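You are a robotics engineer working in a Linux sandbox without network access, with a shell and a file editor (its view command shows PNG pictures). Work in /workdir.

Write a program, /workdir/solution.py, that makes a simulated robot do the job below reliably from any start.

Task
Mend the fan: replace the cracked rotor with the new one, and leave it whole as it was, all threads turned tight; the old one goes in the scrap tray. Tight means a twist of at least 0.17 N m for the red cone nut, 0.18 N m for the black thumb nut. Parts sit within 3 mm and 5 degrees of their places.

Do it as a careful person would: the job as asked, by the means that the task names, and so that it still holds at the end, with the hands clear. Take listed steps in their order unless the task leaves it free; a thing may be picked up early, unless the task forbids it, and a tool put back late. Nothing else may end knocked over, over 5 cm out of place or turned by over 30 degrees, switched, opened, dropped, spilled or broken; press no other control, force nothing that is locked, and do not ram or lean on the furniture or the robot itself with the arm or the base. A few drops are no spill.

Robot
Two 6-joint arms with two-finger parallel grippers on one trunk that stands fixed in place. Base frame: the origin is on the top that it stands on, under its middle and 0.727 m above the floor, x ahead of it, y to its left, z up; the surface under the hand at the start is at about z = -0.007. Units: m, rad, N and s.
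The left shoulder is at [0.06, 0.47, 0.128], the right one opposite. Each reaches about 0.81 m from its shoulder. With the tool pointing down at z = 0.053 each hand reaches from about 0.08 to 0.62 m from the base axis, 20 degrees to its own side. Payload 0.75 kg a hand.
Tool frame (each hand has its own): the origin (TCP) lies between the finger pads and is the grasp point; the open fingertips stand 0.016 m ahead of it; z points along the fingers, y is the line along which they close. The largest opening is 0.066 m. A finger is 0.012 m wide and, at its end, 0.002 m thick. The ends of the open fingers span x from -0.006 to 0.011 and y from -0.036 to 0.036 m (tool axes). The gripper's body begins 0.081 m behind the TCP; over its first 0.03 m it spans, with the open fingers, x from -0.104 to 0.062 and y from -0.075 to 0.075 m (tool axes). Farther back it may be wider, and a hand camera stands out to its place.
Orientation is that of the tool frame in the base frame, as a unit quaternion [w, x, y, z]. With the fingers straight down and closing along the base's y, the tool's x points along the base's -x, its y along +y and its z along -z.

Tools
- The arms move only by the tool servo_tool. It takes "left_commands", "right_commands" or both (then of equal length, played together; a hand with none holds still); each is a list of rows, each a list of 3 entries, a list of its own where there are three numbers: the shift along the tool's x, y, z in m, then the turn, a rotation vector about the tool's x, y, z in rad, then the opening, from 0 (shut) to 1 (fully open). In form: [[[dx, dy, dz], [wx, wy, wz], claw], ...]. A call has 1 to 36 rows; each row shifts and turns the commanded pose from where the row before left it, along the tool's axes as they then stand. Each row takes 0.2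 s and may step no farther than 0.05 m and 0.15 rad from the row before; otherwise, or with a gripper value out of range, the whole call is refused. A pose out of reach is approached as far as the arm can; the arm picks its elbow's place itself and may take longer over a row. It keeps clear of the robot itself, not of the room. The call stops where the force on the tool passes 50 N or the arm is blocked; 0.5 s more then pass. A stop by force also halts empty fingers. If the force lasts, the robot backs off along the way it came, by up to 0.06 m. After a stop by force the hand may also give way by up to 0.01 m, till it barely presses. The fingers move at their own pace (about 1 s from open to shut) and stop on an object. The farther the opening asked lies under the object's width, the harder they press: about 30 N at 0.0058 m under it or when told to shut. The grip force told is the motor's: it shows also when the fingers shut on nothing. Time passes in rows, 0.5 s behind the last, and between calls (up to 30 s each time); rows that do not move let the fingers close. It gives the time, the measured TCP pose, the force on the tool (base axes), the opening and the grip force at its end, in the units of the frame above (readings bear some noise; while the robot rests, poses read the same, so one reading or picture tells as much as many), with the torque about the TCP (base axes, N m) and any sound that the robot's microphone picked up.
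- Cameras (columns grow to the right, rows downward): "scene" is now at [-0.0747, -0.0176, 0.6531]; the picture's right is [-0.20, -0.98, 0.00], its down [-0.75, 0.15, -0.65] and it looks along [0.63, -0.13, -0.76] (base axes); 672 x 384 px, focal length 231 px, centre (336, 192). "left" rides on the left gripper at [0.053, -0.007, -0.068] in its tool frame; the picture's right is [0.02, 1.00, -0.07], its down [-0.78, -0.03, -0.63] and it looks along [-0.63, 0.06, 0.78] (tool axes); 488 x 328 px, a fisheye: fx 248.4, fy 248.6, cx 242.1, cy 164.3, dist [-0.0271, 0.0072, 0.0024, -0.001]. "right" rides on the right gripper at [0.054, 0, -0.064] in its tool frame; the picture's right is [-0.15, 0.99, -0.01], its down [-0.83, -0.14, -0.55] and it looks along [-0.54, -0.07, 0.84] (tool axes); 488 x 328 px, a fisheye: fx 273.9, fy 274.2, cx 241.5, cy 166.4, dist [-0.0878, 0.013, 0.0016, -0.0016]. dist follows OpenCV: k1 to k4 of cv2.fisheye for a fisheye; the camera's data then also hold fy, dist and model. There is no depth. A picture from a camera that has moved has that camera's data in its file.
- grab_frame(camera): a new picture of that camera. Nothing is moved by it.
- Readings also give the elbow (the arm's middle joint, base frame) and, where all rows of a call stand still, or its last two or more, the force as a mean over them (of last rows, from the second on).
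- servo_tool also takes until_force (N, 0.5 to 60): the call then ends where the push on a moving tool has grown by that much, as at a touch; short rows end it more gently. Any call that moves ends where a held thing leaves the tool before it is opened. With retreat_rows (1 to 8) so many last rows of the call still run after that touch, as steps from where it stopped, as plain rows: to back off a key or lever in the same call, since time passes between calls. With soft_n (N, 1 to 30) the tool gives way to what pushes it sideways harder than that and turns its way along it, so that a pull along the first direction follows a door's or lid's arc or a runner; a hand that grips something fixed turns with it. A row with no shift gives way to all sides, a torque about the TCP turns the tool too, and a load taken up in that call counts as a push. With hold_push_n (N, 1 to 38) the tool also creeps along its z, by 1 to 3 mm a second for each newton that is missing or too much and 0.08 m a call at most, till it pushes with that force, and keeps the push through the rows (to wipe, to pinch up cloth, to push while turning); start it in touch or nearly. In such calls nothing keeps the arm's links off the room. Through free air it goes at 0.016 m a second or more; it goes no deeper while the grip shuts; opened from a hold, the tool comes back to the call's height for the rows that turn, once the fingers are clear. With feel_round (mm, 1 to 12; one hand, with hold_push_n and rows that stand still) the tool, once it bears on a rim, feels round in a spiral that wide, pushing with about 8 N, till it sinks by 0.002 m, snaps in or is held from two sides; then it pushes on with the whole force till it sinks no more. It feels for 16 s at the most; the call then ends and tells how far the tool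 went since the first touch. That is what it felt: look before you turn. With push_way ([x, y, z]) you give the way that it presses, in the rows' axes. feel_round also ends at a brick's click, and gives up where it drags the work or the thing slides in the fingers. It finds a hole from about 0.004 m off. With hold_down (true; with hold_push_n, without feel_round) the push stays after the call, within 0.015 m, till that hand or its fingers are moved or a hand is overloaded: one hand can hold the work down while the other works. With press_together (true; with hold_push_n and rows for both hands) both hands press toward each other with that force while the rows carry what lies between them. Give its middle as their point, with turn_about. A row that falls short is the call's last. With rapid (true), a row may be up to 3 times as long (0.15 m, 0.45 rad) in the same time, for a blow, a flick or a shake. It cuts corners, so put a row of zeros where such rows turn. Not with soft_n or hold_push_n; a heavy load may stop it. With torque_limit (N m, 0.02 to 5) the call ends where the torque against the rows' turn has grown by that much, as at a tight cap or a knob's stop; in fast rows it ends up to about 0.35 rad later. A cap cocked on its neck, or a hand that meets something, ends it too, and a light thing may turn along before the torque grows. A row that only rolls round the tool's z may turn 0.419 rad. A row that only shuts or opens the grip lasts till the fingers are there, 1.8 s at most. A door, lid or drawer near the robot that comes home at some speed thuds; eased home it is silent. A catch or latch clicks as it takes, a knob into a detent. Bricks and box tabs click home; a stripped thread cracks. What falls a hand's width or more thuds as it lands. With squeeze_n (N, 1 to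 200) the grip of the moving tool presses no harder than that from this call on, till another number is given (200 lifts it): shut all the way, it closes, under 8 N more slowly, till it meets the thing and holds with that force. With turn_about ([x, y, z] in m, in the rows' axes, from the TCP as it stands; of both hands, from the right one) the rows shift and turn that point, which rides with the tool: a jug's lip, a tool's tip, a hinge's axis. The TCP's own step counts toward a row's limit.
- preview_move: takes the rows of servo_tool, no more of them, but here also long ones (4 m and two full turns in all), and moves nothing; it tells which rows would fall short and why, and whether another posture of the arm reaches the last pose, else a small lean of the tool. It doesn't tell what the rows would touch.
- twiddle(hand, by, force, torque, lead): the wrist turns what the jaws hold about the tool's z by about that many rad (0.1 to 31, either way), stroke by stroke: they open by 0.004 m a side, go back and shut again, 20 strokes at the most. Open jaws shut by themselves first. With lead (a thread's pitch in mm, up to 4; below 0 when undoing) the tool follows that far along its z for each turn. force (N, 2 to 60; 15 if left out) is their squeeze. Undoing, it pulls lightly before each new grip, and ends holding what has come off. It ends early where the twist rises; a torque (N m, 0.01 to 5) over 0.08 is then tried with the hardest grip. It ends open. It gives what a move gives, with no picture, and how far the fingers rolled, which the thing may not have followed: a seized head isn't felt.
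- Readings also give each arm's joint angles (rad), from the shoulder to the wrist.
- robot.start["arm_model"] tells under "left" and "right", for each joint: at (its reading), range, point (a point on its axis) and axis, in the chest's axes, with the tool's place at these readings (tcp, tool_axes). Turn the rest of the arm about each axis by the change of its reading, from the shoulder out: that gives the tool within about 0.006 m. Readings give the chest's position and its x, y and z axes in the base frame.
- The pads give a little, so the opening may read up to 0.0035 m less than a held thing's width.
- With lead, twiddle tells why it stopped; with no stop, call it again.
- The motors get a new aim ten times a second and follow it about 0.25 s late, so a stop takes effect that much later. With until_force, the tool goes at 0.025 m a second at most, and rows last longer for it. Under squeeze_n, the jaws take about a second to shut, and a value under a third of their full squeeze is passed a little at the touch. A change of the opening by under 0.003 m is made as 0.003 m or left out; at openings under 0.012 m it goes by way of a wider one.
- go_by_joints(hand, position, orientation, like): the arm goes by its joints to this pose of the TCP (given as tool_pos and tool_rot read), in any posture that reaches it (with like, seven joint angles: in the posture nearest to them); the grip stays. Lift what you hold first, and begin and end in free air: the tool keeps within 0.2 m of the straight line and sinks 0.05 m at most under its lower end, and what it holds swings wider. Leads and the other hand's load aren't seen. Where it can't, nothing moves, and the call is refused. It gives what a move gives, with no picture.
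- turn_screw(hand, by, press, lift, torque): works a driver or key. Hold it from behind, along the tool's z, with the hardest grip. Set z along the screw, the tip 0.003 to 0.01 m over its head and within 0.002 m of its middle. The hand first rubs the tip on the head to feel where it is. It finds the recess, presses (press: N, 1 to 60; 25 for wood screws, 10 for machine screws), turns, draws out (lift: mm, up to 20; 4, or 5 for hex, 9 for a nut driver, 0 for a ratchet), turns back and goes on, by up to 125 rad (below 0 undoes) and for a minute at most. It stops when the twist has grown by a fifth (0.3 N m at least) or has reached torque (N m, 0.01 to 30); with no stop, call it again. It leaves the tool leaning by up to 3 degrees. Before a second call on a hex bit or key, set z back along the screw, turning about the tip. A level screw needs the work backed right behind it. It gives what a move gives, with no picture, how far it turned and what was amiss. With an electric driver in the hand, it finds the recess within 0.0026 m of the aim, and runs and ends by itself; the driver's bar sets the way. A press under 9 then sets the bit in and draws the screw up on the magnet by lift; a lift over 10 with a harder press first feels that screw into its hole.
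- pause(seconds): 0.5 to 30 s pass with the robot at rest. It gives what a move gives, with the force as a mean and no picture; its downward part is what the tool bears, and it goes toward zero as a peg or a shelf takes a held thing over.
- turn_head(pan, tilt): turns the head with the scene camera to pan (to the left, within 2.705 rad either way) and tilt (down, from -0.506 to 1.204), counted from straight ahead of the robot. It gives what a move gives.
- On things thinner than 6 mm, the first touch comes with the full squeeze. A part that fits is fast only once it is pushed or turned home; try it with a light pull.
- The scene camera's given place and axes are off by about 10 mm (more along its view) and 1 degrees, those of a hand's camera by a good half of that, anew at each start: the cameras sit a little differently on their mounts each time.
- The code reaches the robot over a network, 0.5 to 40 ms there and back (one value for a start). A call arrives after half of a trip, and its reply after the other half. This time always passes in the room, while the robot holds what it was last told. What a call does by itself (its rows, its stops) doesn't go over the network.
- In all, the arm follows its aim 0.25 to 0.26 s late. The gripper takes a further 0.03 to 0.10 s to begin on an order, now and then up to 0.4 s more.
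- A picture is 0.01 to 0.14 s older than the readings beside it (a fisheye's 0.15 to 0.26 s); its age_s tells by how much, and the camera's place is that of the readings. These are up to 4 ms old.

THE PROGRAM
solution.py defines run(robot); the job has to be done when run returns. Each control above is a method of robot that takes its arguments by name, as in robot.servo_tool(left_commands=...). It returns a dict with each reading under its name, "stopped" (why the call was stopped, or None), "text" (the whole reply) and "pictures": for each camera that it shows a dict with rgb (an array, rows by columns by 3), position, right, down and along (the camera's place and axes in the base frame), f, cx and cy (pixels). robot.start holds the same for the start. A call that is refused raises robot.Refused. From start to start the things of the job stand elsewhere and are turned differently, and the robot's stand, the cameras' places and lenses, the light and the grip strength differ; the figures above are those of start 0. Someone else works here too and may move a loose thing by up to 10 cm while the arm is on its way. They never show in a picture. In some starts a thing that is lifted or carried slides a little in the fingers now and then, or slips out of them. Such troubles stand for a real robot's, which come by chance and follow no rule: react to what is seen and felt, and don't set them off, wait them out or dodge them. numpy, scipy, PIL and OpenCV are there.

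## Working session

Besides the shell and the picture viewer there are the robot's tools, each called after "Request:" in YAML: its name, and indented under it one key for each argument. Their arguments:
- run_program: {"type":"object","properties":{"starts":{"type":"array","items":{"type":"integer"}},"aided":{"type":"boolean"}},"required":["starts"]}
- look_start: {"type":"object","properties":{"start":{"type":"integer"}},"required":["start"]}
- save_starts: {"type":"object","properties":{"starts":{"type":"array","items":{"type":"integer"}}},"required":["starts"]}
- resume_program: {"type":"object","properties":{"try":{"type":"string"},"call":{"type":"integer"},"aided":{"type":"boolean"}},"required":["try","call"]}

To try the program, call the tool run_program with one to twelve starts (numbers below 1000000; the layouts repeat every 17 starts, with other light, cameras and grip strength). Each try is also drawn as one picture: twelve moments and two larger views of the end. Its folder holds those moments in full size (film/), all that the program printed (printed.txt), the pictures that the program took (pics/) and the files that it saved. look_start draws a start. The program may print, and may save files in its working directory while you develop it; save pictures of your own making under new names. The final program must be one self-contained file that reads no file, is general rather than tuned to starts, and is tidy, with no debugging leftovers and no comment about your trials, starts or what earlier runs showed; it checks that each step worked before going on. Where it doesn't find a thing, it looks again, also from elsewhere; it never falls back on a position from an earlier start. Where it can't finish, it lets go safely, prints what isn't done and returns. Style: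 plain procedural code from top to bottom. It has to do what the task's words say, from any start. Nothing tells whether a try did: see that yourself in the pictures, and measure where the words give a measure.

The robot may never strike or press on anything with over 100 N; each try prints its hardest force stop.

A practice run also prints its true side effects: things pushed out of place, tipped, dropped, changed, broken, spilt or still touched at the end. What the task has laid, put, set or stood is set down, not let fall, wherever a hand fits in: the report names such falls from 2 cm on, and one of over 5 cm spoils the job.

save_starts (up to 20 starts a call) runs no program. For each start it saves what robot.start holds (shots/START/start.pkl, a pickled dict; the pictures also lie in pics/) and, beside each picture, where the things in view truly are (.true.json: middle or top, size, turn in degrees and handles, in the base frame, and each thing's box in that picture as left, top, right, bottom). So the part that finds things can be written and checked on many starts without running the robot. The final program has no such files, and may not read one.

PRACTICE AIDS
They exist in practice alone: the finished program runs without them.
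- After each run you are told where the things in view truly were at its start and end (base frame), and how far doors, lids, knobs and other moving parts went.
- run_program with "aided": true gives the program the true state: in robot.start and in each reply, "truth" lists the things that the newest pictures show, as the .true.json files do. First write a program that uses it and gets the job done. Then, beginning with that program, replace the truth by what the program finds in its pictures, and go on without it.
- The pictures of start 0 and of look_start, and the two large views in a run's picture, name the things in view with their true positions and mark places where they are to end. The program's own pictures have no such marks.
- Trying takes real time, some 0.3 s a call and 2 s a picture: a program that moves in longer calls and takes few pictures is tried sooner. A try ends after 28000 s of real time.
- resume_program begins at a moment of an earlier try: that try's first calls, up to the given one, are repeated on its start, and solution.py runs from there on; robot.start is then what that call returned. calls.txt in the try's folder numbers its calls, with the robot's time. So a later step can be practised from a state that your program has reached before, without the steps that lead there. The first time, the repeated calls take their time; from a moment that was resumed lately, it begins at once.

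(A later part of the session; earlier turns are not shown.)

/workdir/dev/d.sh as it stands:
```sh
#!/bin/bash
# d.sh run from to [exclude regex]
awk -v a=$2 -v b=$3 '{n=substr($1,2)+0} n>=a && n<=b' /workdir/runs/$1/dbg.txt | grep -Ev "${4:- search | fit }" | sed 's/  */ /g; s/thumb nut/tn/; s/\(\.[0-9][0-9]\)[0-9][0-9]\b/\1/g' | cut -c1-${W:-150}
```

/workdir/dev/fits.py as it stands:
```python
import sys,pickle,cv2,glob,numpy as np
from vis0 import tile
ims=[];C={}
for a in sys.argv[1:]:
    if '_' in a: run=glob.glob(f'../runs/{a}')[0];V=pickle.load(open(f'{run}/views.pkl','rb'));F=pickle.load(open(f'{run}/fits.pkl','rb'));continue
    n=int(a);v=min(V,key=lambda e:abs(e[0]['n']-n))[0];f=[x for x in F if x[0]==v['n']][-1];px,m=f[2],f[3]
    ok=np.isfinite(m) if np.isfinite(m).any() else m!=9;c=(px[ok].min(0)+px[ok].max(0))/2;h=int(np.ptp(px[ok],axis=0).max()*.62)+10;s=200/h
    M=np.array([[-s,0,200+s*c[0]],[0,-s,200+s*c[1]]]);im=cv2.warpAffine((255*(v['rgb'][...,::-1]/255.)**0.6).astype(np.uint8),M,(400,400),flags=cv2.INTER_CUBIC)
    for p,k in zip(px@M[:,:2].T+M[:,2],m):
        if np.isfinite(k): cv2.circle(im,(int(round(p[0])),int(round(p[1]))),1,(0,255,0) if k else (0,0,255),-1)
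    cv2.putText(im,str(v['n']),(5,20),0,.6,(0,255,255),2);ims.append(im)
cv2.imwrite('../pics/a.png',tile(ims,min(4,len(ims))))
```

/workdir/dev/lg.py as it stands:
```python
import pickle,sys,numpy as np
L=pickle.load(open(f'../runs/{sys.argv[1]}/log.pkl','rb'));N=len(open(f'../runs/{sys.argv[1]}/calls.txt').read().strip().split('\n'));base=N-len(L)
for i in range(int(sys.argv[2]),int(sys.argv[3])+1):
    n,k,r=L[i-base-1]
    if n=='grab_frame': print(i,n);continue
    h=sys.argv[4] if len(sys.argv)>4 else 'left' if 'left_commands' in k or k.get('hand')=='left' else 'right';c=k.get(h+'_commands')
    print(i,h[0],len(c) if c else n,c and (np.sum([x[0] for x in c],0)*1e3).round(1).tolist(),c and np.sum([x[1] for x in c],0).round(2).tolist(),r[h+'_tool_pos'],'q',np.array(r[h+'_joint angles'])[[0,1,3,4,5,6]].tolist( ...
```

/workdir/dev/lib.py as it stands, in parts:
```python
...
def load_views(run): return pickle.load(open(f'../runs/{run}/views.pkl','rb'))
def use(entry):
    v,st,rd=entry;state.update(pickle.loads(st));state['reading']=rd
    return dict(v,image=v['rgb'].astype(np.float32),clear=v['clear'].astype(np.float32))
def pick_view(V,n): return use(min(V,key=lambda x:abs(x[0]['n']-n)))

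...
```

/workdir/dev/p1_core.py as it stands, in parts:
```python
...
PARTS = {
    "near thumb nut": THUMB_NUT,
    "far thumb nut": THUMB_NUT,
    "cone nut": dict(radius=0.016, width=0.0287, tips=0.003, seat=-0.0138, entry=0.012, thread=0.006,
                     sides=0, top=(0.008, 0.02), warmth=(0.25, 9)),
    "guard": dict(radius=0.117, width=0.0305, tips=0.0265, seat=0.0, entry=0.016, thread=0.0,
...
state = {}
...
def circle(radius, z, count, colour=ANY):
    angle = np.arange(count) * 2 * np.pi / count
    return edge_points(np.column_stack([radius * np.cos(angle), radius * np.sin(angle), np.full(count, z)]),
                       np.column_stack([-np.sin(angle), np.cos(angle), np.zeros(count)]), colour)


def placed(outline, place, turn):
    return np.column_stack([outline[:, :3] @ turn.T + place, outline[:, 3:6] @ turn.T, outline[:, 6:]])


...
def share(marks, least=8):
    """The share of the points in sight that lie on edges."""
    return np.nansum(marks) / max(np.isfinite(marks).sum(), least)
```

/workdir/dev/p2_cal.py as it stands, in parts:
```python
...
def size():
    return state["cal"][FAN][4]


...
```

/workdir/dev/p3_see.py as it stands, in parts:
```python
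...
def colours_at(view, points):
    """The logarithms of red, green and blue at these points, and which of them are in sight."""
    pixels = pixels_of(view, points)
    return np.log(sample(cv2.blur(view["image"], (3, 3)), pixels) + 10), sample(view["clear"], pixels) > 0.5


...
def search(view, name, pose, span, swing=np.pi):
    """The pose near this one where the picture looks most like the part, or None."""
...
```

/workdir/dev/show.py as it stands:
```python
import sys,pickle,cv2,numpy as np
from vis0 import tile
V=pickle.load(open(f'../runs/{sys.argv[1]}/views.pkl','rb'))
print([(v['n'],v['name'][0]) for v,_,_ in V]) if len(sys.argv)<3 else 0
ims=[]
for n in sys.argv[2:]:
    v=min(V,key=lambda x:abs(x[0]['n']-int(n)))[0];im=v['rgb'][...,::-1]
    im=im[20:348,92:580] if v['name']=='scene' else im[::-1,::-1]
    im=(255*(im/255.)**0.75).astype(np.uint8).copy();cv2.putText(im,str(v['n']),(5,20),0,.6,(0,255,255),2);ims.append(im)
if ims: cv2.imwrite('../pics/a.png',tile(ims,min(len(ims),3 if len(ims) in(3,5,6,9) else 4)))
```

View /workdir/pics/a.png

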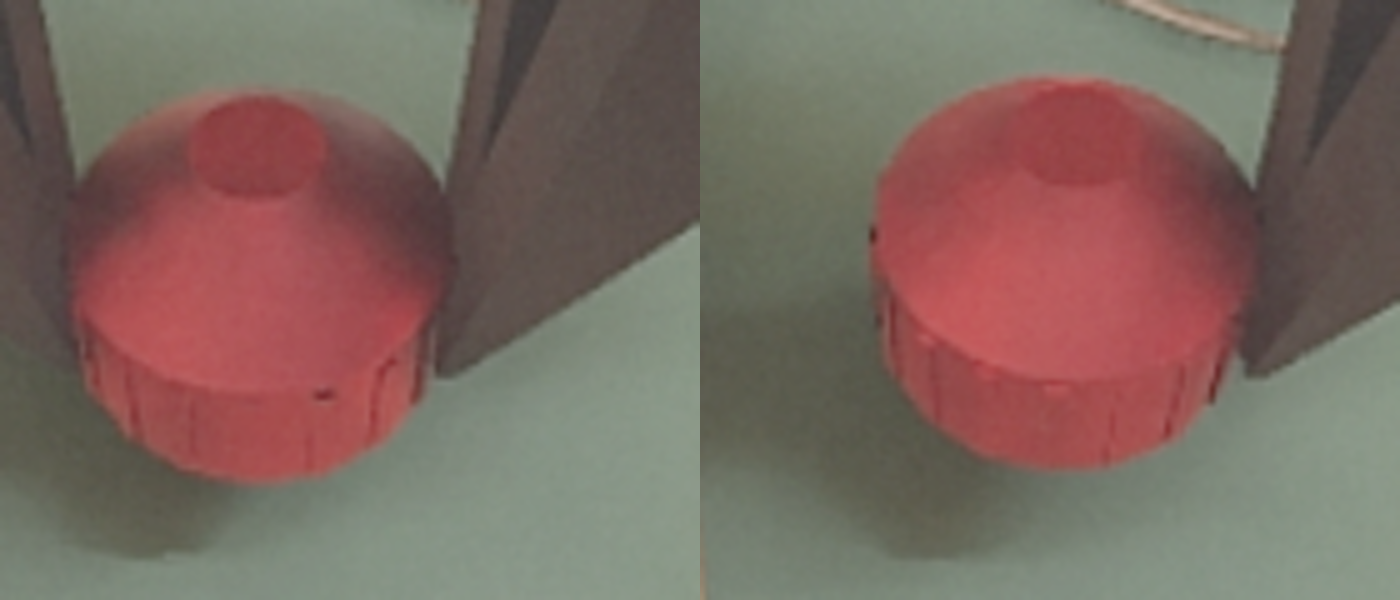

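```bash
cd /workdir/dev && grep -n "guard" ../runs/017_start4/dbg.txt | sed 's/  */ /g' | cut -c1-170 | head -50
```

```text
41:[80 116s] grip guard -0.1 F[-0.1, -0.5, 1.3] T0.00
176:[208 371s] CHECK taking off the guard
179:[215 382s] grip guard -0.3 F[0.1, -1.3, 0.6] T-0.11
181:[221 391s] fit guard 221 [ 0.1 0.2 -0.1 -1.8 -2.2 -0.9] 0.82
182:[221 391s] hold guard 1 0.8246 [ 1.5 0.2 43.7] was [ 1.4 -0. 43.6] [-0.191 0.0963] ([0.321, 0.321, 0.054], 15.0, 0)
185:[227 398s] search guard 541 0.7938 [0. 1. 0.]
186:[227 398s] fit guard 227 [ 0.4 0.2 -0.3 -2.1 0.3 -0.5] 0.68
187:[227 398s] loose guard 227 [324.4 320.7 4.5] -1.7 [-0.1935 0.2218] ([0.324, 0.321, 0.022], 15.0, 4)
376:[425 767s] CHECK fitting the guard
377:[429 774s] search guard 382 0.7099 [0. 0. 0.]
378:[429 774s] fit guard 429 [-0.6 0.3 0. -1.6 2.8 -7.3] 0.72
379:[429 774s] loose guard 429 [323.9 321. 4.5] -1.5 [-0.0298 0.3157] ([0.323, 0.321, 0.022], 15.0, 4)
380:[432 780s] search guard 547 0.8461 [ 0. -1. 0.]
381:[432 780s] fit guard 432 [-0.1 0.4 -0. -0.7 -0.6 0.2] 0.71
382:[432 780s] loose guard 432 [323.7 320.4 4.5] -1.5 [-0.0619 0.3585] ([0.324, 0.321, 0.022], 15.0, 4)
384:[436 786s] grip guard -0.1 F[-0.7, 0.4, 0.5] T-0.00
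385:[439 792s] fit guard 439 [ 0.5 -0.4 -0.2 -7.9 -0.1 5.3] 0.34
386:[439 792s] fit guard 439 [ 1. -0.9 1.2 -6.2 -1. 0.5] 0.35
387:[439 792s] fit guard 439 [ 1.1 -1.4 2.9 0.2 9.5 19.5] 0.32
388:[439 792s] fit guard 439 [ -1.8 0.6 4.6 -29.5 -10.8 14.3] 0.32
389:[439 792s] fit guard 439 [ -0.8 3.4 3.7 -68.2 -29.6 8.3] 0.38
390:[439 792s] fit guard 439 [ 0.4 0.3 1.9 -53.3 -18.3 14.7] 0.38
391:[439 792s] fit guard 439 [ -1. 0.3 1.4 19.8 7.5 -17.3] 0.23
392:[439 792s] fit guard 439 [ 0.2 2.4 3.8 -62. -15. 17.8] 0.36
393:[439 792s] hold guard 8 0.3818 [ 1.1 0.5 36.1] was [ 0.9 -0. 42.1] [ 3.0547 -0.1807] ([0.29, 0.033, 0.132], -35.0, 4)
395:[441 795s] fit guard 441 [ 0.6 -0.4 -1.4 4.7 0.6 -16.2] 0.46
396:[441 795s] fit guard 441 [ 1.1 -0.4 1.3 4.2 -2.1 -14.3] 0.41
397:[441 795s] fit guard 441 [ 1.1 -0.5 5.2 3.6 -1.9 -14.5] 0.43
398:[441 795s] fit guard 441 [ 1. -1.7 -2. -30.8 -17.9 12.1] 0.27
399:[441 795s] fit guard 441 [ 2. 1.2 0.1 -50.8 -30.1 6.4] 0.33
400:[441 795s] fit guard 441 [ 0. -1.1 0.1 -68.7 -1.4 -6.9] 0.4
401:[441 795s] fit guard 441 [ -0. 1. 1. 41.4 4.6 -25.6] 0.27
402:[441 795s] fit guard 441 [ 0.6 1.5 3.5 -89.7 -36.1 17.7] 0.39
403:[441 795s] hold guard 8 0.4561 [ 0.3 0.4 43.5] was [ 0.9 -0. 42.1] [-0.4339 -0.2826] ([0.294, 0.034, 0.117], -35.0, 3)
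410:[453 809s] search guard 121 0.763 [ 1. -1. 0.]
411:[453 809s] fit guard 453 [-0.2 -0.2 -0.1 -3.7 17.9 -8.4] 0.68
412:[453 809s] seated guard [ 0.8 -1.2 -0.1] [1.0246 0.2105] ([0.295, 0.034, 0.094], -34.0, 0)
591:[611 1110s] grip guard -0.1 F[0.8, -2.5, 0.3] T0.02
```

```bash
cd /workdir/dev && grep -n "CHECK" ../runs/017_start6/dbg.txt | sed -n '4p;5p;15,30p'; grep -E "lifted|carried|set |TROUBLE" ../runs/017_start6/dbg.txt | sed 's/  */ /g'; grep " track " ../runs/017_start6/dbg.txt | sed 's/  */ /g' | sed -n '1,4p' | cut -c1-170;  grep " track " ../runs/017_start6/dbg.txt | sed 's/  */ /g' | tail -10 | cut -c1-170
```

```text
37:[70 106s] CHECK bringing the fan within reach of both hands
47:[89 133s] CHECK bringing the fan within reach of both hands
496:[539 986s] CHECK tightening the near thumb nut
608:[640 1151s] CHECK putting the fan back
618:[663 1184s] CHECK putting the fan back
628:[683 1210s] CHECK putting the fan back
[80 122s] lifted [-1.1 4. 5. ] F[-7.3, 12.0, -16.1] T-0.01
[81 125s] carried [-4.1 1.5 0.4] F[3.5, -7.1, -9.0] T0.07
[82 126s] set [-4.3 1.9 0.3] F[-2.1, 2.7, 2.1] T0.01
[85 130s] TROUBLE bringing the fan within reach of both hands the fan didn't get to its place
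[98 143s] lifted [-2.3 4.2 10.1] F[-4.3, 7.7, -13.0] T0.02
[99 145s] carried [-2.8 3.1 3. ] F[-1.6, 5.0, -13.4] T-0.00
[100 146s] set [-3.7 4.6 0.7] F[-4.7, 10.0, 2.8] T-0.07
[653 1171s] lifted [-1.2 2.9 11. ] F[-2.2, 4.3, -10.7] T0.02
[654 1173s] carried [20.2 15.8 13.2] F[4.7, 2.3, -1.2] T0.08
[655 1176s] set [24.8 21.5 8.3] F[-3.6, 21.7, 3.2] T0.35
[659 1181s] TROUBLE putting the fan back the fan didn't get to its place
[673 1198s] lifted [-0.3 0.5 3.4] F[2.1, -2.9, -10.2] T-0.01
[674 1200s] carried [19.2 15. 13.4] F[9.3, -3.5, 4.3] T0.23
[675 1202s] set [24.3 20. 8.7] F[2.7, 8.2, 6.9] T0.31
[679 1207s] TROUBLE putting the fan back the fan didn't get to its place
[693 1223s] lifted [-1.1 2.5 4.2] F[2.9, -5.6, -9.8] T0.02
[694 1225s] carried [16.4 15.4 15.6] F[8.5, -1.9, 4.6] T0.16
[695 1228s] set [21.8 22.2 10. ] F[3.9, 9.0, 8.6] T0.25
[699 1233s] TROUBLE putting the fan back the fan didn't get to its place
[73 112s] track 73 False [0.86 0.75 1. 0.96] 0.8764 78.0 0.5577 [ 0.3 0.2 -0. 0.7 0. ] [ 0.1 0. -0.1] ([0.324, -0.013, 0.048], -81.0, 0)
[75 115s] track 75 False [0.68 0.95 0.95 0.76] 0.8191 77.0 0.6226 [-0.2 -0.1 0. -0.8 -0.1] [-0. 0. 0.1] ([0.324, -0.013, 0.048], -81.0, 0)
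[85 130s] track 85 False [0.96 0.93 0.92 0.76] 0.8966 78.0 0.65 [ 0.9 -1. -0. -152.5 0.1] [ 0. 0.1 -0.1] ([0.292, 0.019, 0.048], -34.0, 0)
[92 135s] track 92 False [0.96 0.93 0.92 0.76] 0.8966 78.0 0.7018 [ 0. 0.2 0. -0.6 0. ] [-0.1 0.2 0.3] ([0.292, 0.019, 0.048], -34.0, 0)
[640 1151s] track 640 False [0.82 1. 0.92 0. ] 0.9041 66.0 1.0 [ 1.2 1.9 -0. -16.4 0.5] [0.5 0.3 0.3] ([0.293, 0.025, 0.048], -26.0, 0)
[646 1162s] track 646 False [0.81 0.92 0.88 0.77] 0.8444 76.0 0.7593 [ 0.1 -0.2 0. -0.9 -0.1] [ 0.1 0.1 -0. ] ([0.293, 0.025, 0.048], -26.0, 0)
[648 1164s] track 648 False [0.82 0.91 0.95 0.79] 0.8602 80.0 0.6102 [-0.1 0.4 0. 0.6 -0. ] [-0.1 0.4 0.1] ([0.293, 0.025, 0.048], -26.0, 0)
[659 1181s] track 659 False [0.84 0.81 1. 1. ] 0.8966 78.0 0.8222 [ 5.1 10.1 0. -12.8 -0.1] [ 0. -0.2 0.1] ([0.356, 0.018, 0.048], -79.0, 0)
[666 1187s] track 666 False [0.83 0.79 1. 1. ] 0.8889 80.0 0.9487 [-0.1 2.5 0. -1.9 -0.3] [ 1.2 0.1 -0.6] ([0.356, 0.018, 0.048], -79.0, 0)
[668 1190s] track 668 False [0.81 0.91 0.95 0.79] 0.8617 81.0 0.7627 [ 0.1 -2.5 0. 0.9 -0.1] [-0.7 0.2 0.2] ([0.356, 0.018, 0.048], -79.0, 0)
[679 1207s] track 679 False [0.92 0.78 1. 1. ] 0.908 79.0 0.8222 [ 4.9 11.7 0. -32.7 -0. ] [-0.3 -0.1 0.4] ([0.355, 0.018, 0.048], -81.0, 0)
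[686 1213s] track 686 False [0.87 0.71 1. 1. ] 0.8804 81.0 0.9268 [ 0. 0.1 -0. -0.5 0. ] [-0.2 -0. -0.1] ([0.355, 0.018, 0.048], -81.0, 0)
[688 1216s] track 688 False [0.83 0.82 0.95 0.79] 0.8404 79.0 0.7544 [-0.2 -0.1 0. -0.3 -0. ] [-0.1 0.1 -0.2] ([0.355, 0.018, 0.048], -81.0, 0)
[699 1233s] track 699 False [0.84 0.78 1. 1. ] 0.8876 79.0 0.8085 [ 4.1 12.1 -0. -42.6 -0. ] [ 0. -0.1 -0. ] ([0.352, 0.02, 0.048], -81.0, 0)
```

```bash
cd /workdir/dev && python3 lg.py 017_start6 652 657; python3 lg.py 017_start6 672 677; python3 lg.py 017_start6 76 80; python3 - <<'E'
import pickle
L=pickle.load(open('../runs/017_start6/log.pkl','rb'))
skip = ('time_s', 'left_', 'right_', 'chest', 'head pan', 'left joints', 'right joints')
for i in (654,655,674,675): print(i,' | '.join(l for l in L[i-1][2]['text'].split('\n') if not l.startswith(skip)))
print([(t['name'],t.get('centre'),t.get('yaw'),t.get('size')) for t in L[658][2]['truth']])
E
python3 show.py 017_start6 73 659 668 && cp ../pics/a.png ../pics/b.png && python3 fits.py 017_start4 227 432 441 453
```

```text
652 l 1 [0.0, 0.0, 0.0] [0.0, 0.0, 0.0] [0.2932, 0.0261, 0.1179] q [1.08, 0.536, 1.162, 0.016, 1.447, -0.159] F [-0.1, 0.7, 0.0] -0.01 w 0.0302 
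653 l 6 [-0.3, 0.1, -20.1] [0.0, -0.0, -0.0] [0.2919, 0.0284, 0.1286] q [1.08, 0.536, 1.126, 0.014, 1.503, -0.159] F [-2.2, 4.3, -10.7] -0.02 w 0.0302 
654 l 10 [-36.5, 36.8, -1.8] [-0.02, 0.0, 0.97] [0.3464, 0.0028, 0.1309] q [1.023, 0.792, 0.665, -0.007, 1.712, -1.138] F [4.7, 2.3, -1.2] -0.08 w 0.0302 
655 l 10 [0.3, -0.4, 19.8] [0.0, -0.0, -0.0] [0.3509, 0.0085, 0.126] q [1.012, 0.754, 0.752, -0.012, 1.649, -1.148] F [-3.6, 21.7, 3.2] -0.34 w 0.0302 
656 l 1 [0.0, 0.0, 0.0] [0.0, 0.0, 0.0] [0.3217, -0.014, 0.1221] q [1.07, 0.761, 0.75, 0.014, 1.627, -1.143] F [-4.8, 10.5, -2.1] -0.06 w 0.0481 
657 l 4 [-3.9, -2.9, -31.9] [-0.0, -0.0, 0.01] [0.3227, -0.0147, 0.1492] q [1.07, 0.789, 0.611, 0.012, 1.737, -1.143] F [4.2, -7.0, 2.3] -0.05 w 0.0481 
672 l 1 [0.0, 0.0, 0.0] [0.0, 0.0, 0.0] [0.3559, 0.0179, 0.118] q [0.984, 0.707, 0.864, 0.016, 1.569, -1.185] F [0.9, -1.2, -0.3] -0.01 w 0.0302 
673 l 7 [-0.0, -0.2, -20.2] [-0.0, 0.0, 0.0] [0.3552, 0.0191, 0.1215] q [0.984, 0.731, 0.81, 0.016, 1.63, -1.189] F [2.1, -2.9, -10.2] 0.01 w 0.0302 
674 l 7 [-42.9, -7.0, 0.2] [0.0, -0.0, 0.03] [0.3449, 0.002, 0.1315] q [1.025, 0.792, 0.661, -0.002, 1.716, -1.148] F [9.3, -3.5, 4.3] -0.22 w 0.0299 
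675 l 9 [0.4, -0.4, 19.9] [0.0, -0.0, -0.0] [0.3499, 0.007, 0.1268] q [1.016, 0.754, 0.747, -0.01, 1.651, -1.148] F [2.7, 8.2, 6.9] -0.29 w 0.0299 
676 l 1 [0.0, 0.0, 0.0] [0.0, 0.0, 0.0] [0.3251, -0.0132, 0.1234] q [1.063, 0.761, 0.747, 0.016, 1.625, -1.148] F [-3.2, 6.2, -1.4] -0.05 w 0.0481 
677 l 4 [-1.0, -0.1, -32.0] [-0.01, -0.0, 0.01] [0.3263, -0.014, 0.1488] q [1.063, 0.792, 0.602, 0.014, 1.74, -1.148] F [-2.2, 4.0, -3.1] -0.01 w 0.0481 
76 l 5 [0.9, 0.1, 21.2] [0.0, 0.0, -0.0] [0.3244, -0.0127, 0.1251] q [1.065, 0.771, 0.723, 0.016, 1.651, -1.145] F [2.1, -4.5, 1.1] -0.07 w 0.0481 
77 l 4 [0.8, -0.0, 8.5] [-0.0, -0.0, -0.0] [0.3251, -0.0113, 0.1166] q [1.063, 0.761, 0.768, 0.014, 1.614, -1.138] F [-0.5, 0.7, -1.0] 0.04 w 0.0481 
78 l 3 [-0.7, -0.2, -0.8] [-0.0, -0.0, 0.0] [0.325, -0.0114, 0.1169] q [1.063, 0.761, 0.768, 0.014, 1.614, -1.14] F [2.4, -2.6, 0.1] 0.02 w 0.0481 
79 l 1 [0.0, 0.0, 0.0] [0.0, 0.0, 0.0] [0.3254, -0.011, 0.1171] q [1.061, 0.761, 0.768, 0.014, 1.616, -1.14] F [-3.1, 4.0, -1.7] 0.05 w 0.0302 
80 l 7 [0.2, -0.2, -20.2] [-0.0, -0.0, 0.0] [0.3236, -0.008, 0.1231] q [1.061, 0.792, 0.689, 0.012, 1.702, -1.141] F [-7.3, 12.0, -16.1] 0.01 w 0.0302 
654 
655 
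674 
675 
[('exhaust fan frame', [0.356, 0.018, 0.048], -79.0, [0.188, 0.188, 0.084]), ('new rotor', [0.355, 0.015, 0.05], -106.0, [0.129, 0.135, 0.024]), ('wire guard', [0.356, 0.018, 0.094], -79.0, [0.178, 0.178, 0.039]), ('red cone nut', [0.356, 0.018, 0.073], 106.0, [0.03, 0.03, 0.022]), ('black thumb nut', [0.269, 0.077, 0.086], 45.0, [0.025, 0.025, 0.016]), ('black thumb nut', [0.442, -0.041, 0.086], 128.0, [0.025, 0.025, 0.016]), ('cracked rotor', [0.396, -0.349, 0.022], -64.0, [0.129, 0.135, 0.024]), ('scrap tray', None, -82.0, [0.148, 0.148]), ('fan repair board', [0.306, -0.039, 0.002], -85.0, [0.796, 0.287, 0.008]), ('exhaust fan leaflet', [0.597, -0.025, 0.127], -91.0, [0.408, 0.187, 0.258]), ('scrap tray', [0.395, -0.347, 0.017], 98.0, [0.158, 0.158, 0.022])]
```

View /workdir/pics/b.png

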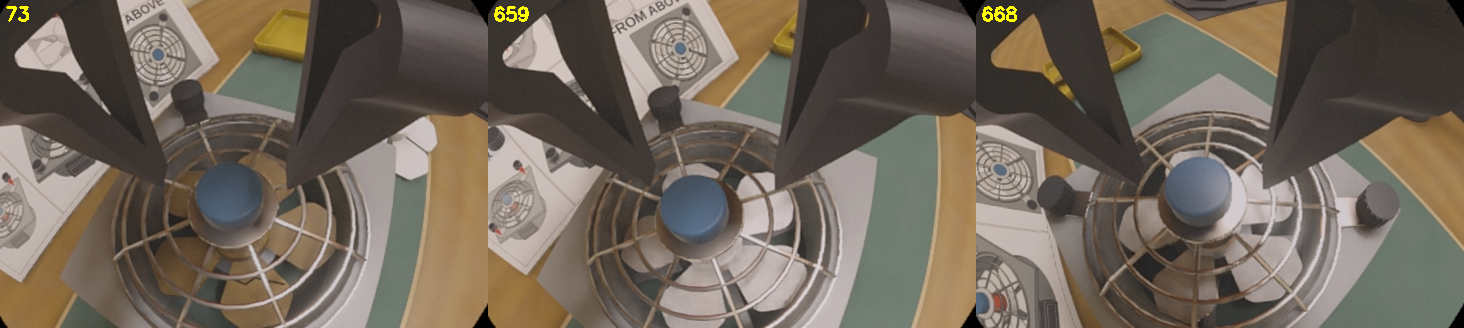

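View /workdir/pics/a.png

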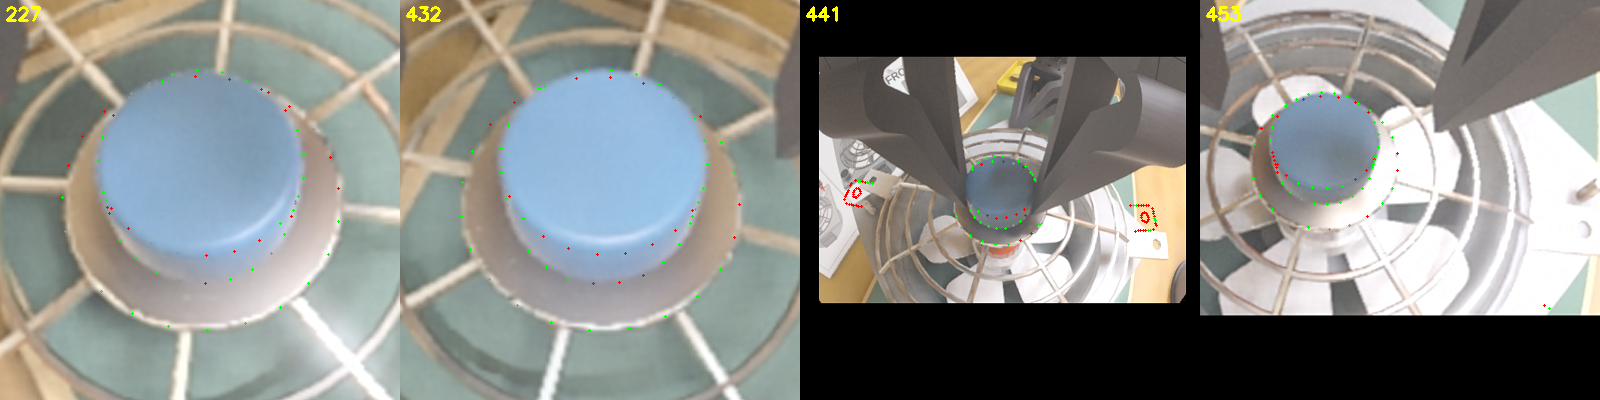

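```bash
cd /workdir/dev && for r in 016_start0 016_start3 017_start1 017_start2 017_start4 017_start5; do echo $r; grep -E "lifted|carried| set " ../runs/$r/dbg.txt | sed 's/  */ /g' | paste - - - | cut -c1-220; done; python3 - <<'E'
import json,glob
for s in range(17):
    T=sum([json.load(open(f))['things'] for n in (s,s+17) for f in sorted(glob.glob(f'../shots/{n}/pics/*.true.json'))],[])
    g=lambda n:[t for t in T if t['name']==n and 'centre' in t][0]
    try: print(s,*[(g(n)['centre'][:2],g(n)['yaw']) for n in ('exhaust fan frame','fan repair board','new rotor','scrap tray')],g('new rotor')['tilt'])
    except Exception as e: print(s,e)
E
```

```text
016_start0
[78 115s] lifted [-2. 3.2 7. ] F[1.1, -1.4, -11.2] T-0.00	[79 119s] carried [-0.9 4.5 3.7] F[-2.6, 5.5, -11.8] T0.10	[80 120s] set [ 0. 6. -1.3] F[-2.9, 7.0, 3.9] T0.02
[711 1182s] lifted [-3.3 6.5 3. ] F[-1.1, 3.4, -11.9] T-0.04	[712 1185s] carried [-5.6 5.6 6.2] F[1.8, -2.5, -11.6] T-0.06	[713 1187s] set [-8.3 6.7 -4. ] F[-1.1, 1.1, 6.8] T0.00
016_start3
[55 84s] lifted [-3.1 3.5 5.8] F[-5.2, 6.8, -14.4] T-0.03	[56 87s] carried [-1.3 4. 2.3] F[-3.2, 6.8, -14.4] T0.04	[57 88s] set [-0.6 2.7 1.3] F[0.3, -0.8, 8.3] T0.22
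017_start1
[78 113s] lifted [-1.7 2.3 10.6] F[-3.2, 3.3, -9.2] T-0.05	[79 117s] carried [-4.4 2.1 6.4] F[-3.3, 7.4, -11.5] T0.01	[80 118s] set [-4.3 1.7 0.7] F[-2.2, -0.2, 5.6] T-0.08
017_start2
[59 89s] lifted [-2.4 4.1 10.3] F[-3.5, 7.0, -14.8] T-0.03	[60 91s] carried [-1.7 3.9 3.4] F[-1.1, 3.6, -15.3] T0.01	[61 92s] set [-1.1 3.3 -1.1] F[-0.3, 2.0, 3.4] T-0.02
[581 1069s] lifted [-2.6 3.1 9.5] F[-2.6, 4.8, -14.0] T-0.04	[582 1071s] carried [-1.3 2.1 6.6] F[-1.2, 0.1, -13.5] T-0.09	[583 1072s] set [-1.7 2.8 0.6] F[0.3, 1.0, 3.3] T0.08
017_start4
[81 118s] lifted [-1.5 3. 9.4] F[0.1, -0.5, -11.9] T-0.03	[82 121s] carried [-1.4 3.7 3.4] F[-2.0, 3.2, -13.9] T-0.03	[83 122s] set [-2.7 6.1 0.3] F[-3.0, 5.2, 5.5] T-0.17
[612 1112s] lifted [-2.2 4.9 10.5] F[-3.3, 6.5, -12.9] T-0.00	[613 1114s] carried [-2.5 3.4 4.9] F[1.4, -1.8, -13.4] T-0.01	[614 1116s] set [-3.8 1.7 0.9] F[-1.0, 1.5, 0.9] T0.13
017_start5
[58 93s] lifted [-1.8 3.1 9.5] F[-4.4, 6.3, -10.7] T-0.00	[59 96s] carried [-0.2 2.5 0.5] F[2.6, -5.3, -10.1] T0.10	[60 97s] set [-0.3 2.9 -0.1] F[1.6, -4.0, 5.8] T0.15
[608 1123s] lifted [-0.9 2.7 13.1] F[-4.2, 6.9, -10.3] T0.01	[609 1126s] carried [0.4 2.2 5.8] F[0.4, 0.5, -10.4] T0.04	[610 1127s] set [-0.2 2.4 -0.6] F[-3.3, 4.6, -0.3] T-0.01
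0 ([0.306, 0.158], -99.0) ([0.325, 0.07], -89.0) ([0.219, -0.091], -8.0) ([0.377, -0.228], -79.0) 0
1 ([0.398, 0.093], -125.0) ([0.341, 0.044], -93.0) ([0.222, -0.134], 89.0) ([0.381, -0.276], -96.0) 0
2 ([0.306, 0.044], -48.0) ([0.311, -0.002], -92.0) ([0.187, -0.164], -65.0) ([0.361, -0.328], 88.0) 0
3 ([0.348, 0.062], -92.0) ([0.364, 0.051], -96.0) ([0.183, -0.158], -153.0) ([0.396, -0.248], 83.0) 8
4 ([0.239, 0.103], -41.0) ([0.276, -0.03], -84.0) ([0.286, -0.117], -29.0) ([0.366, -0.328], 96.0) 0
5 ([0.359, 0.03], -71.0) ([0.327, -0.045], -87.0) ([0.235, -0.236], -9.0) ([0.405, -0.339], -89.0) 0
6 ([0.324, -0.013], -81.0) ([0.305, -0.039], -85.0) ([0.255, -0.237], -85.0) ([0.394, -0.348], 98.0) 0
7 ([0.318, 0.085], -93.0) ([0.33, 0.05], -91.0) ([0.174, -0.156], 12.0) ([0.369, -0.26], -170.0) 9
8 ([0.336, 0.172], -52.0) ([0.351, 0.073], -91.0) ([0.197, -0.069], 179.0) ([0.404, -0.219], -92.0) 10
9 ([0.352, 0.068], -34.0) ([0.313, 0.024], -88.0) ([0.172, -0.177], -88.0) ([0.359, -0.265], -100.0) 0
10 ([0.401, 0.068], -114.0) ([0.36, 0.04], -88.0) ([0.256, -0.116], 30.0) ([0.413, -0.272], 91.0) 0
11 ([0.25, 0.176], -85.0) ([0.312, 0.024], -88.0) ([0.214, -0.164], -161.0) ([0.391, -0.278], -88.0) 0
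12 ([0.297, 0.098], -72.0) ([0.338, -0.015], -84.0) ([0.243, -0.144], 166.0) ([0.429, -0.327], 96.0) 0
13 ([0.341, 0.022], -103.0) ([0.298, 0.012], -93.0) ([0.255, -0.15], -105.0) ([0.365, -0.302], 131.0) 0
14 ([0.354, 0.147], -33.0) ([0.318, 0.051], -94.0) ([0.176, -0.105], -169.0) ([0.358, -0.266], 158.0) 0
15 ([0.301, 0.127], -143.0) ([0.328, 0.014], -90.0) ([0.235, -0.123], -22.0) ([0.384, -0.258], -90.0) 0
16 ([0.283, 0.143], -73.0) ([0.304, -0.002], -90.0) ([0.257, -0.086], 96.0) ([0.358, -0.317], 86.0) 0
```

```bash
cd /workdir/runs/017_start6 && ls . film | head -40; ls ../*.png 2>/dev/null | tail -3; cat printed.txt | tail -5
```

```text
.:
calls.txt
ck.pkl
dbg.txt
film
film.png
fits.pkl
log.pkl
pics
printed.txt
solution.py
views.pkl

film:
00_0s.png
01_31s.png
02_85s.png
03_125s.png
04_200s.png
05_283s.png
06_437s.png
07_607s.png
08_757s.png
09_885s.png
10_1094s.png
11_1233s.png
85 bringing the fan within reach of both hands : the fan didn't get to its place
659 putting the fan back : the fan didn't get to its place
679 putting the fan back : the fan didn't get to its place
699 putting the fan back : the fan didn't get to its place
```

```bash
cd /workdir/runs/017_start6 && python3 -c "
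import cv2
im=cv2.imread('film.png');print(im.shape);h=im.shape[0];cv2.imwrite('/workdir/pics/a.png',im[int(h*0.58):])"
```

```text
(1000, 1280, 3)
```

View /workdir/pics/a.png

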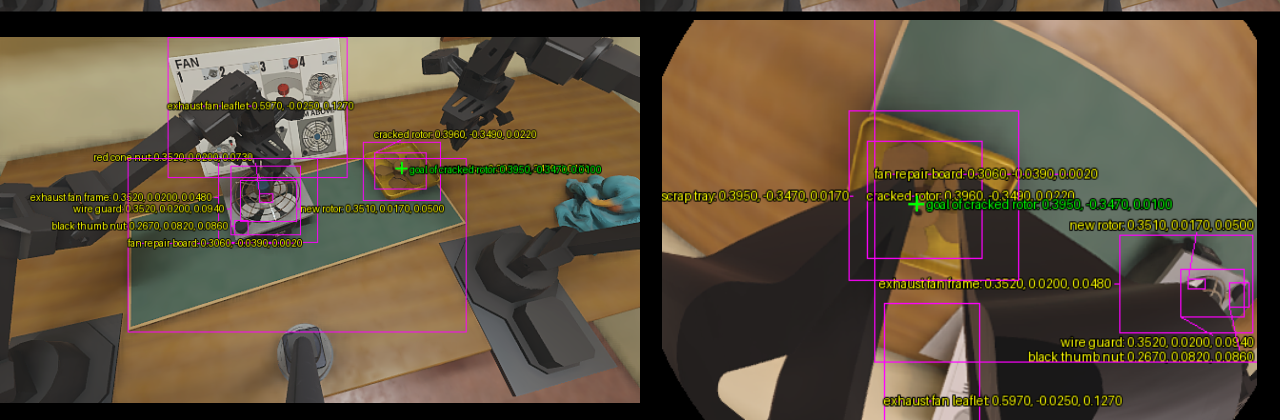

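```bash
cd /workdir/dev && cat >> lib.py <<'E'
def TT(*a): return ''
def TP(*a): return ''
E
grep -E "search|loose|TROUBLE" ../runs/017_start8/dbg.txt | sed 's/  */ /g' | cut -c1-140 | sed -n '4,16p'; cat > t_c2.py <<'E'
from lib import *
import lib
lib.DBG=lambda *a:None
np.set_printoptions(precision=2)
for run in ('017_start8','017_start1','017_start2','017_start4','017_start5','017_start6','016_start0'):
    V=load_views(run);F=pickle.load(open(f'../runs/{run}/fits.pkl','rb'));out={}
    for i,e in enumerate(V[:-1]):
        if e[0]['name']=='scene': continue
        kinds={f[1] for f in F if f[0]==e[0]['n'] and share(f[3],24)>0.6}
        st=pickle.loads(V[i+1][1])
        for k in kinds:
            if k in st['loose']:
                v=use(e);pose=st['loose'][k];spots=placed(circle(*PARTS[k]['top'],8),pose[0],pose[1]*size())[:,:3]
                c,s=colours_at(v,spots[None])
                if s.sum()>2: c=c[s];out.setdefault(k.replace('near ','').replace('far ',''),[]).append((round(float(np.median(c[:,0]-c[:,2])),2),round(float(np.median(c[:,1]-c[:,[0,2]].max(1))),2)))
    print(run,{k:(np.min(v,0).tolist(),np.max(v,0).tolist()) for k,v in out.items()})
E
python3 t_c2.py; cat ../runs/017_start[2456]/dbg.txt ../runs/016_start0/dbg.txt | grep " search " | python3 -c "
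import sys,re,numpy as np,collections
d=collections.defaultdict(list)
for l in sys.stdin:
    m=re.search(r'search ([a-z ]+) (\d+) ([\d.]+)',l)
    if m: d[m[1]].append(float(m[3]))
for k,v in d.items(): print(k,len(v),np.round(np.percentile(v,[0,5,25,50,100]),2))"
```

```text
[45 62s] search new rotor 6746 0.7158 [-151.7 64.2 -9.7]
[45 62s] loose new rotor 23 [195.5 -81.6 -2.8] -9.2 [-0.1487 0.015 ] ([0.197, -0.069, 0.017], 179.0, 10)
[45 62s] search tray 4736 0.9129 [ 52.5 -87.5 0. ]
[45 62s] loose tray 23 [ 399.7 -230. 6.9] 0.5 [-0.3145 0.0333] ([0.404, -0.219, 0.017], -92.0, 0)
[47 68s] search new rotor 729 0.6241 [ 4.4 16. 0. ]
[47 68s] loose new rotor 47 [201.9 -67. 4.6] -1.8 [-10.2807 -0.0591] ([0.197, -0.069, 0.017], 179.0, 10)
[50 71s] search new rotor 841 0.8339 [0. 0. 0.]
[50 71s] loose new rotor 50 [201.9 -67.4 4.9] -1.5 [-10.2907 0.0682] ([0.197, -0.069, 0.017], 179.0, 10)
[53 75s] search new rotor 4 0.2255 [-4. 9. -9.7]
[53 75s] loose new rotor 53 None None None ([0.197, -0.069, 0.017], 179.0, 10)
[56 80s] search new rotor 841 0.8295 [0. 0. 0.]
[56 80s] loose new rotor 56 [202.2 -67.7 4.9] -1.5 [-10.5059 0.0833] ([0.197, -0.069, 0.017], 179.0, 10)
[59 84s] search new rotor 0 0.2 None
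017_start8 {'new rotor': ([0.03, -0.06], [0.09, 0.0])}
017_start1 {'new rotor': ([0.07, -0.05], [0.16, -0.0]), 'thumb nut': ([0.18, -0.14], [0.18, -0.09]), 'guard': ([-0.46, -0.16], [-0.36, -0.13]), 'cone nut': ([0.3, -1.19], [1.2, -0.13]), 'tray': ([0.89, -0.29], [1.26, -0.19]), 'old rotor': ([0.84, -0.33], [0.87, -0.32])}
017_start2 {'new rotor': ([-0.03, -0.02], [-0.03, -0.02]), 'thumb nut': ([-0.04, -0.07], [0.09, -0.03]), 'guard': ([-0.44, -0.2], [-0.36, -0.18]), 'cone nut': ([0.79, -0.72], [0.9, -0.67]), 'tray': ([0.54, -0.12], [0.66, -0.1]), 'old rotor': ([0.43, -0.16], [0.44, -0.15])}
017_start4 {'new rotor': ([-0.04, -0.01], [0.0, -0.0]), 'thumb nut': ([-0.0, -0.09], [0.1, 0.05]), 'guard': ([-0.58, -0.25], [-0.38, -0.2]), 'cone nut': ([1.33, -0.94], [1.44, -0.85]), 'tray': ([0.84, -0.13], [1.07, -0.08]), 'old rotor': ([0.73, -0.19], [0.73, -0.18])}
017_start5 {'new rotor': ([0.04, -0.08], [0.05, -0.07]), 'thumb nut': ([-0.11, -0.13], [0.05, 0.02]), 'guard': ([-0.7, -0.28], [-0.46, -0.21]), 'cone nut': ([0.83, -1.12], [1.05, -0.89]), 'tray': ([0.62, -0.3], [1.06, -0.24]), 'old rotor': ([0.64, -0.3], [0.66, -0.3])}
017_start6 {'new rotor': ([0.17, -0.1], [0.22, -0.08]), 'thumb nut': ([0.1, -0.11], [0.15, -0.02]), 'guard': ([-0.46, -0.23], [-0.1, -0.08]), 'cone nut': ([1.26, -0.97], [1.63, -0.82]), 'tray': ([0.99, -0.27], [1.17, -0.22]), 'old rotor': ([0.8, -0.31], [0.82, -0.31])}
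016_start0 {'new rotor': ([0.09, -0.13], [0.24, -0.07]), 'thumb nut': ([-0.02, -0.05], [0.07, 0.08]), 'guard': ([-0.58, -0.23], [-0.53, -0.21]), 'cone nut': ([0.87, -0.91], [1.14, -0.7]), 'tray': ([0.65, -0.24], [1.04, -0.2]), 'old rotor': ([0.67, -0.25], [0.68, -0.25])}
whole fan 15 [0.58 0.59 0.64 0.67 0.87]
new rotor 34 [0.67 0.75 0.83 0.85 0.93]
tray 21 [0.2  0.62 0.78 0.87 0.97]
fan 25 [0.3  0.32 0.42 0.5  0.69]
near thumb nut 111 [0.4  0.48 0.54 0.58 0.78]
far thumb nut 105 [0.41 0.46 0.52 0.57 0.74]
guard 21 [0.61 0.67 0.71 0.79 0.85]
cone nut 108 [0.43 0.48 0.59 0.66 0.92]
old rotor 10 [0.59 0.6  0.64 0.68 0.77]
```

```bash
cd /workdir/dev && python3 show.py 017_start8 50 53 && cp ../pics/a.png ../pics/b.png && python3 show.py 017_start4 227 429 && python3 -c "
import cv2,numpy as np
cv2.imwrite('../pics/a.png',np.hstack([cv2.imread('../pics/b.png'),cv2.imread('../pics/a.png')]))" && cat > t_c3.py <<'E'
from lib import *
np.set_printoptions(precision=2)
v=pick_view(load_views('017_start8'),53);pose=state['loose']['new rotor']
c,s=colours_at(v,placed(circle(0.014,0.024,8),pose[0],pose[1]*size())[None,:,:3]);print(np.exp(c)-10,s)
E
python3 t_c3.py
```

```text
[[[180.21 149.9  115.88]
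  [194.44 171.12 145.76]
  [192.4  163.3  129.63]
  [195.41 168.9  139.52]
  [191.52 161.83 129.46]
  [182.9  152.39 115.57]
  [178.74 149.27 116.29]
  [181.57 150.59 117.58]]] [[ True  True  True  True  True  True  True  True]]
```

View /workdir/pics/a.png

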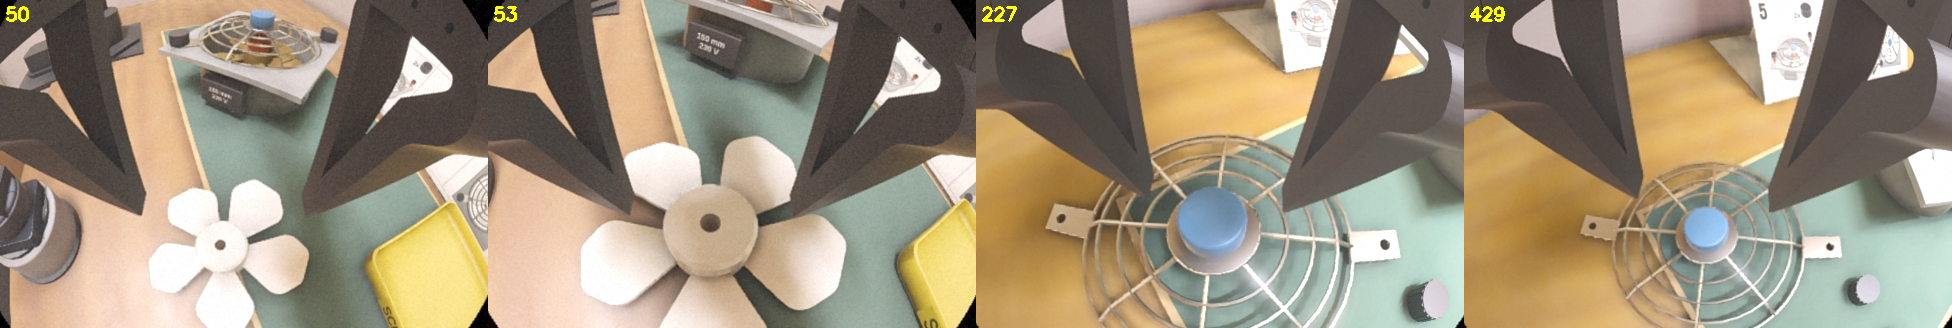

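```bash
cd /workdir/dev && cat > t_e.py <<'E'
from lib import *
import re
for run in ('017_start2','017_start4','017_start5','017_start6','016_start0'):
    F=pickle.load(open(f'../runs/{run}/fits.pkl','rb'));T=open(f'../runs/{run}/dbg.txt').read()
    o={}
    for n,k,px,m in F:
        if k=='guard':
            c=re.search(r'\[%d \S+ (hold|loose|seated)'%n,T);o[n]=f"{c and c[1]} {share(m,24):.2f} ears {share(m[:36]):.2f}/{np.isfinite(m[:36]).sum()} {share(m[36:72]):.2f}/{np.isfinite(m[36:72]).sum()}"
    print(run,o)
E
python3 t_e.py; ./d.sh 017_start4 441 470 | cut -c1-130
```

```text
017_start2 {211: 'hold 0.81 ears 0.81/36 1.00/36', 217: 'loose 0.79 ears 0.92/36 1.00/36', 406: 'loose 0.85 ears 0.92/36 1.00/36', 409: 'loose 0.86 ears 0.92/36 1.00/36', 415: 'hold 0.71 ears 0.61/36 0.86/36', 417: 'hold 0.78 ears 0.81/36 0.94/36', 426: 'seated 0.71 ears 0.00/0 0.00/0'}
017_start4 {221: 'hold 0.82 ears 0.97/36 0.94/36', 227: 'loose 0.68 ears 0.00/0 0.00/0', 429: 'loose 0.72 ears 0.25/7 0.00/8', 432: 'loose 0.71 ears 0.00/0 0.00/0', 439: 'hold 0.36 ears 0.31/36 0.14/36', 441: 'hold 0.39 ears 0.19/36 0.17/36', 453: 'seated 0.68 ears 0.00/0 0.12/2'}
017_start5 {208: 'hold 0.78 ears 0.92/36 0.97/36', 214: 'loose 0.71 ears 0.83/36 0.83/36', 406: 'loose 0.81 ears 0.61/36 1.00/36', 409: 'loose 0.72 ears 0.75/36 0.86/36', 415: 'hold 0.71 ears 0.53/36 1.00/36', 417: 'hold 0.75 ears 0.72/36 1.00/36', 427: 'seated 0.61 ears 0.00/0 0.00/0', 453: 'seated 0.53 ears 0.00/0 0.00/0'}
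017_start6 {242: 'hold 0.79 ears 0.83/36 1.00/36', 248: 'loose 0.72 ears 0.89/36 1.00/36', 454: 'loose 0.85 ears 0.86/36 1.00/36', 457: 'loose 0.79 ears 0.94/36 1.00/36', 463: 'hold 0.78 ears 0.69/36 1.00/36', 465: 'hold 0.74 ears 0.72/36 1.00/36', 473: 'seated 0.70 ears 0.00/0 0.00/0'}
016_start0 {212: 'hold 0.85 ears 0.83/36 1.00/36', 220: 'loose 0.80 ears 0.92/36 1.00/36', 487: 'loose 0.89 ears 0.89/36 1.00/36', 490: 'loose 0.81 ears 0.92/36 1.00/36', 502: 'hold 0.81 ears 0.72/36 1.00/36', 504: 'hold 0.78 ears 0.64/36 0.97/36', 513: 'hold 0.72 ears 0.75/36 0.78/36', 522: 'hold 0.74 ears 0.58/36 0.89/36', 528: 'seated 0.61 ears 0.00/0 0.00/0'}
[441 795s] hold guard 8 0.45 [ 0.3 0.4 43.5] was [ 0.9 -0. 42.1] [-0.43 -0.28] ([0.294, 0.034, 0.117], -35.0, 3)
[441 795s] track 441 False [0.64 0.95 0.77 0.57] 0.75 45.0 0.63 [ 0. 0.3 0. -0.3 0. ] [-0. 0.1 0.1] ([0.293, 0.035, 0.047], -25.0,
[446 801s] settle 4 [-0.1 -0.5 0.6] [ 2.1 -3. -0.2]
[447 803s] slide 10.1 [0.5 0.6 9.2] F[0.9, -1.4, -1.3] T-0.02
[448 804s] slide 4.1 [ 1.1 -0.1 4. ] F[0.1, 0.4, -0.2] T0.00
[449 806s] slide -2.0 [ 1.8 -1.1 2.7] F[-1.7, 2.4, 0.4] T-0.01
[453 809s] track 453 False [0.79 0.95 0.85 0.86] 0.85 75.0 0.55 [-0.1 -0.2 -0. 2. -0. ] [ 0. -0.1 0. ] ([0.293, 0.035, 0.047], -25
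[453 809s] seated guard [ 0.8 -1.2 -0.1] [1.02 0.21] ([0.295, 0.034, 0.094], -34.0, 0)
[453 809s] CHECK tightening the far tn
[456 814s] loose far tn 456 [218. 219.9 6. ] -0.0 [-0.16 0.30] ([0.217, 0.22, 0.012], 128.0, 0)
[459 817s] loose far tn 459 [218.2 220.1 5.9] -0.1 [-0.099 0.27] ([0.217, 0.22, 0.012], 128.0, 0)
[461 820s] settle 0 [-0.2 -0.4 -0.8] [-2.8 -1.3 -2.1]
[462 821s] grip far tn 0.2 F[0.1, 0.2, -0.3] T0.01
[466 829s] hold far tn 1 0.88 [-0.2 0.4 19. ] was [-0. -0. 18.3] [-0.31 0.21] ([0.394, 0.072, 0.123], 136.0, 0)
[466 829s] track 466 False [0. 1. 0. 1.] 1.0 25.0 0.5 [-0.1 -0.3 0. -0.1 -0.1] [ 0. 0. -0.2] ([0.293, 0.035, 0.047], -25.0, 0)
[466 829s] track 466 True [0.47 1. 0. 1. ] 0.66 37.0 0.5 [-20.2 10.1 0. -14.4 -0.1] [ 0. -0. -0.2] ([0.293, 0.035, 0.047], -25.0, 
[468 834s] hold far tn 1 0.87 [-0. 0.5 18.8] was [-0.2 0.4 19. ] [-0.69 0.22] ([0.395, 0.071, 0.106], 136.0, 0)
[468 834s] track 468 False [0. 1. 0. 0.5] 0.85 17.0 0.5 [-0. -0.2 -0. 2.5 0.2] [-0.1 0. -0.1] ([0.293, 0.035, 0.047], -25.0, 0)
[468 834s] track 468 True [0.36 0.62 0. 0.38] 0.47 18.0 0.5 [-21.8 6.8 -0. 40.4 0.2] [-0.2 0. -0.1] ([0.293, 0.035, 0.047], -25.0,
```

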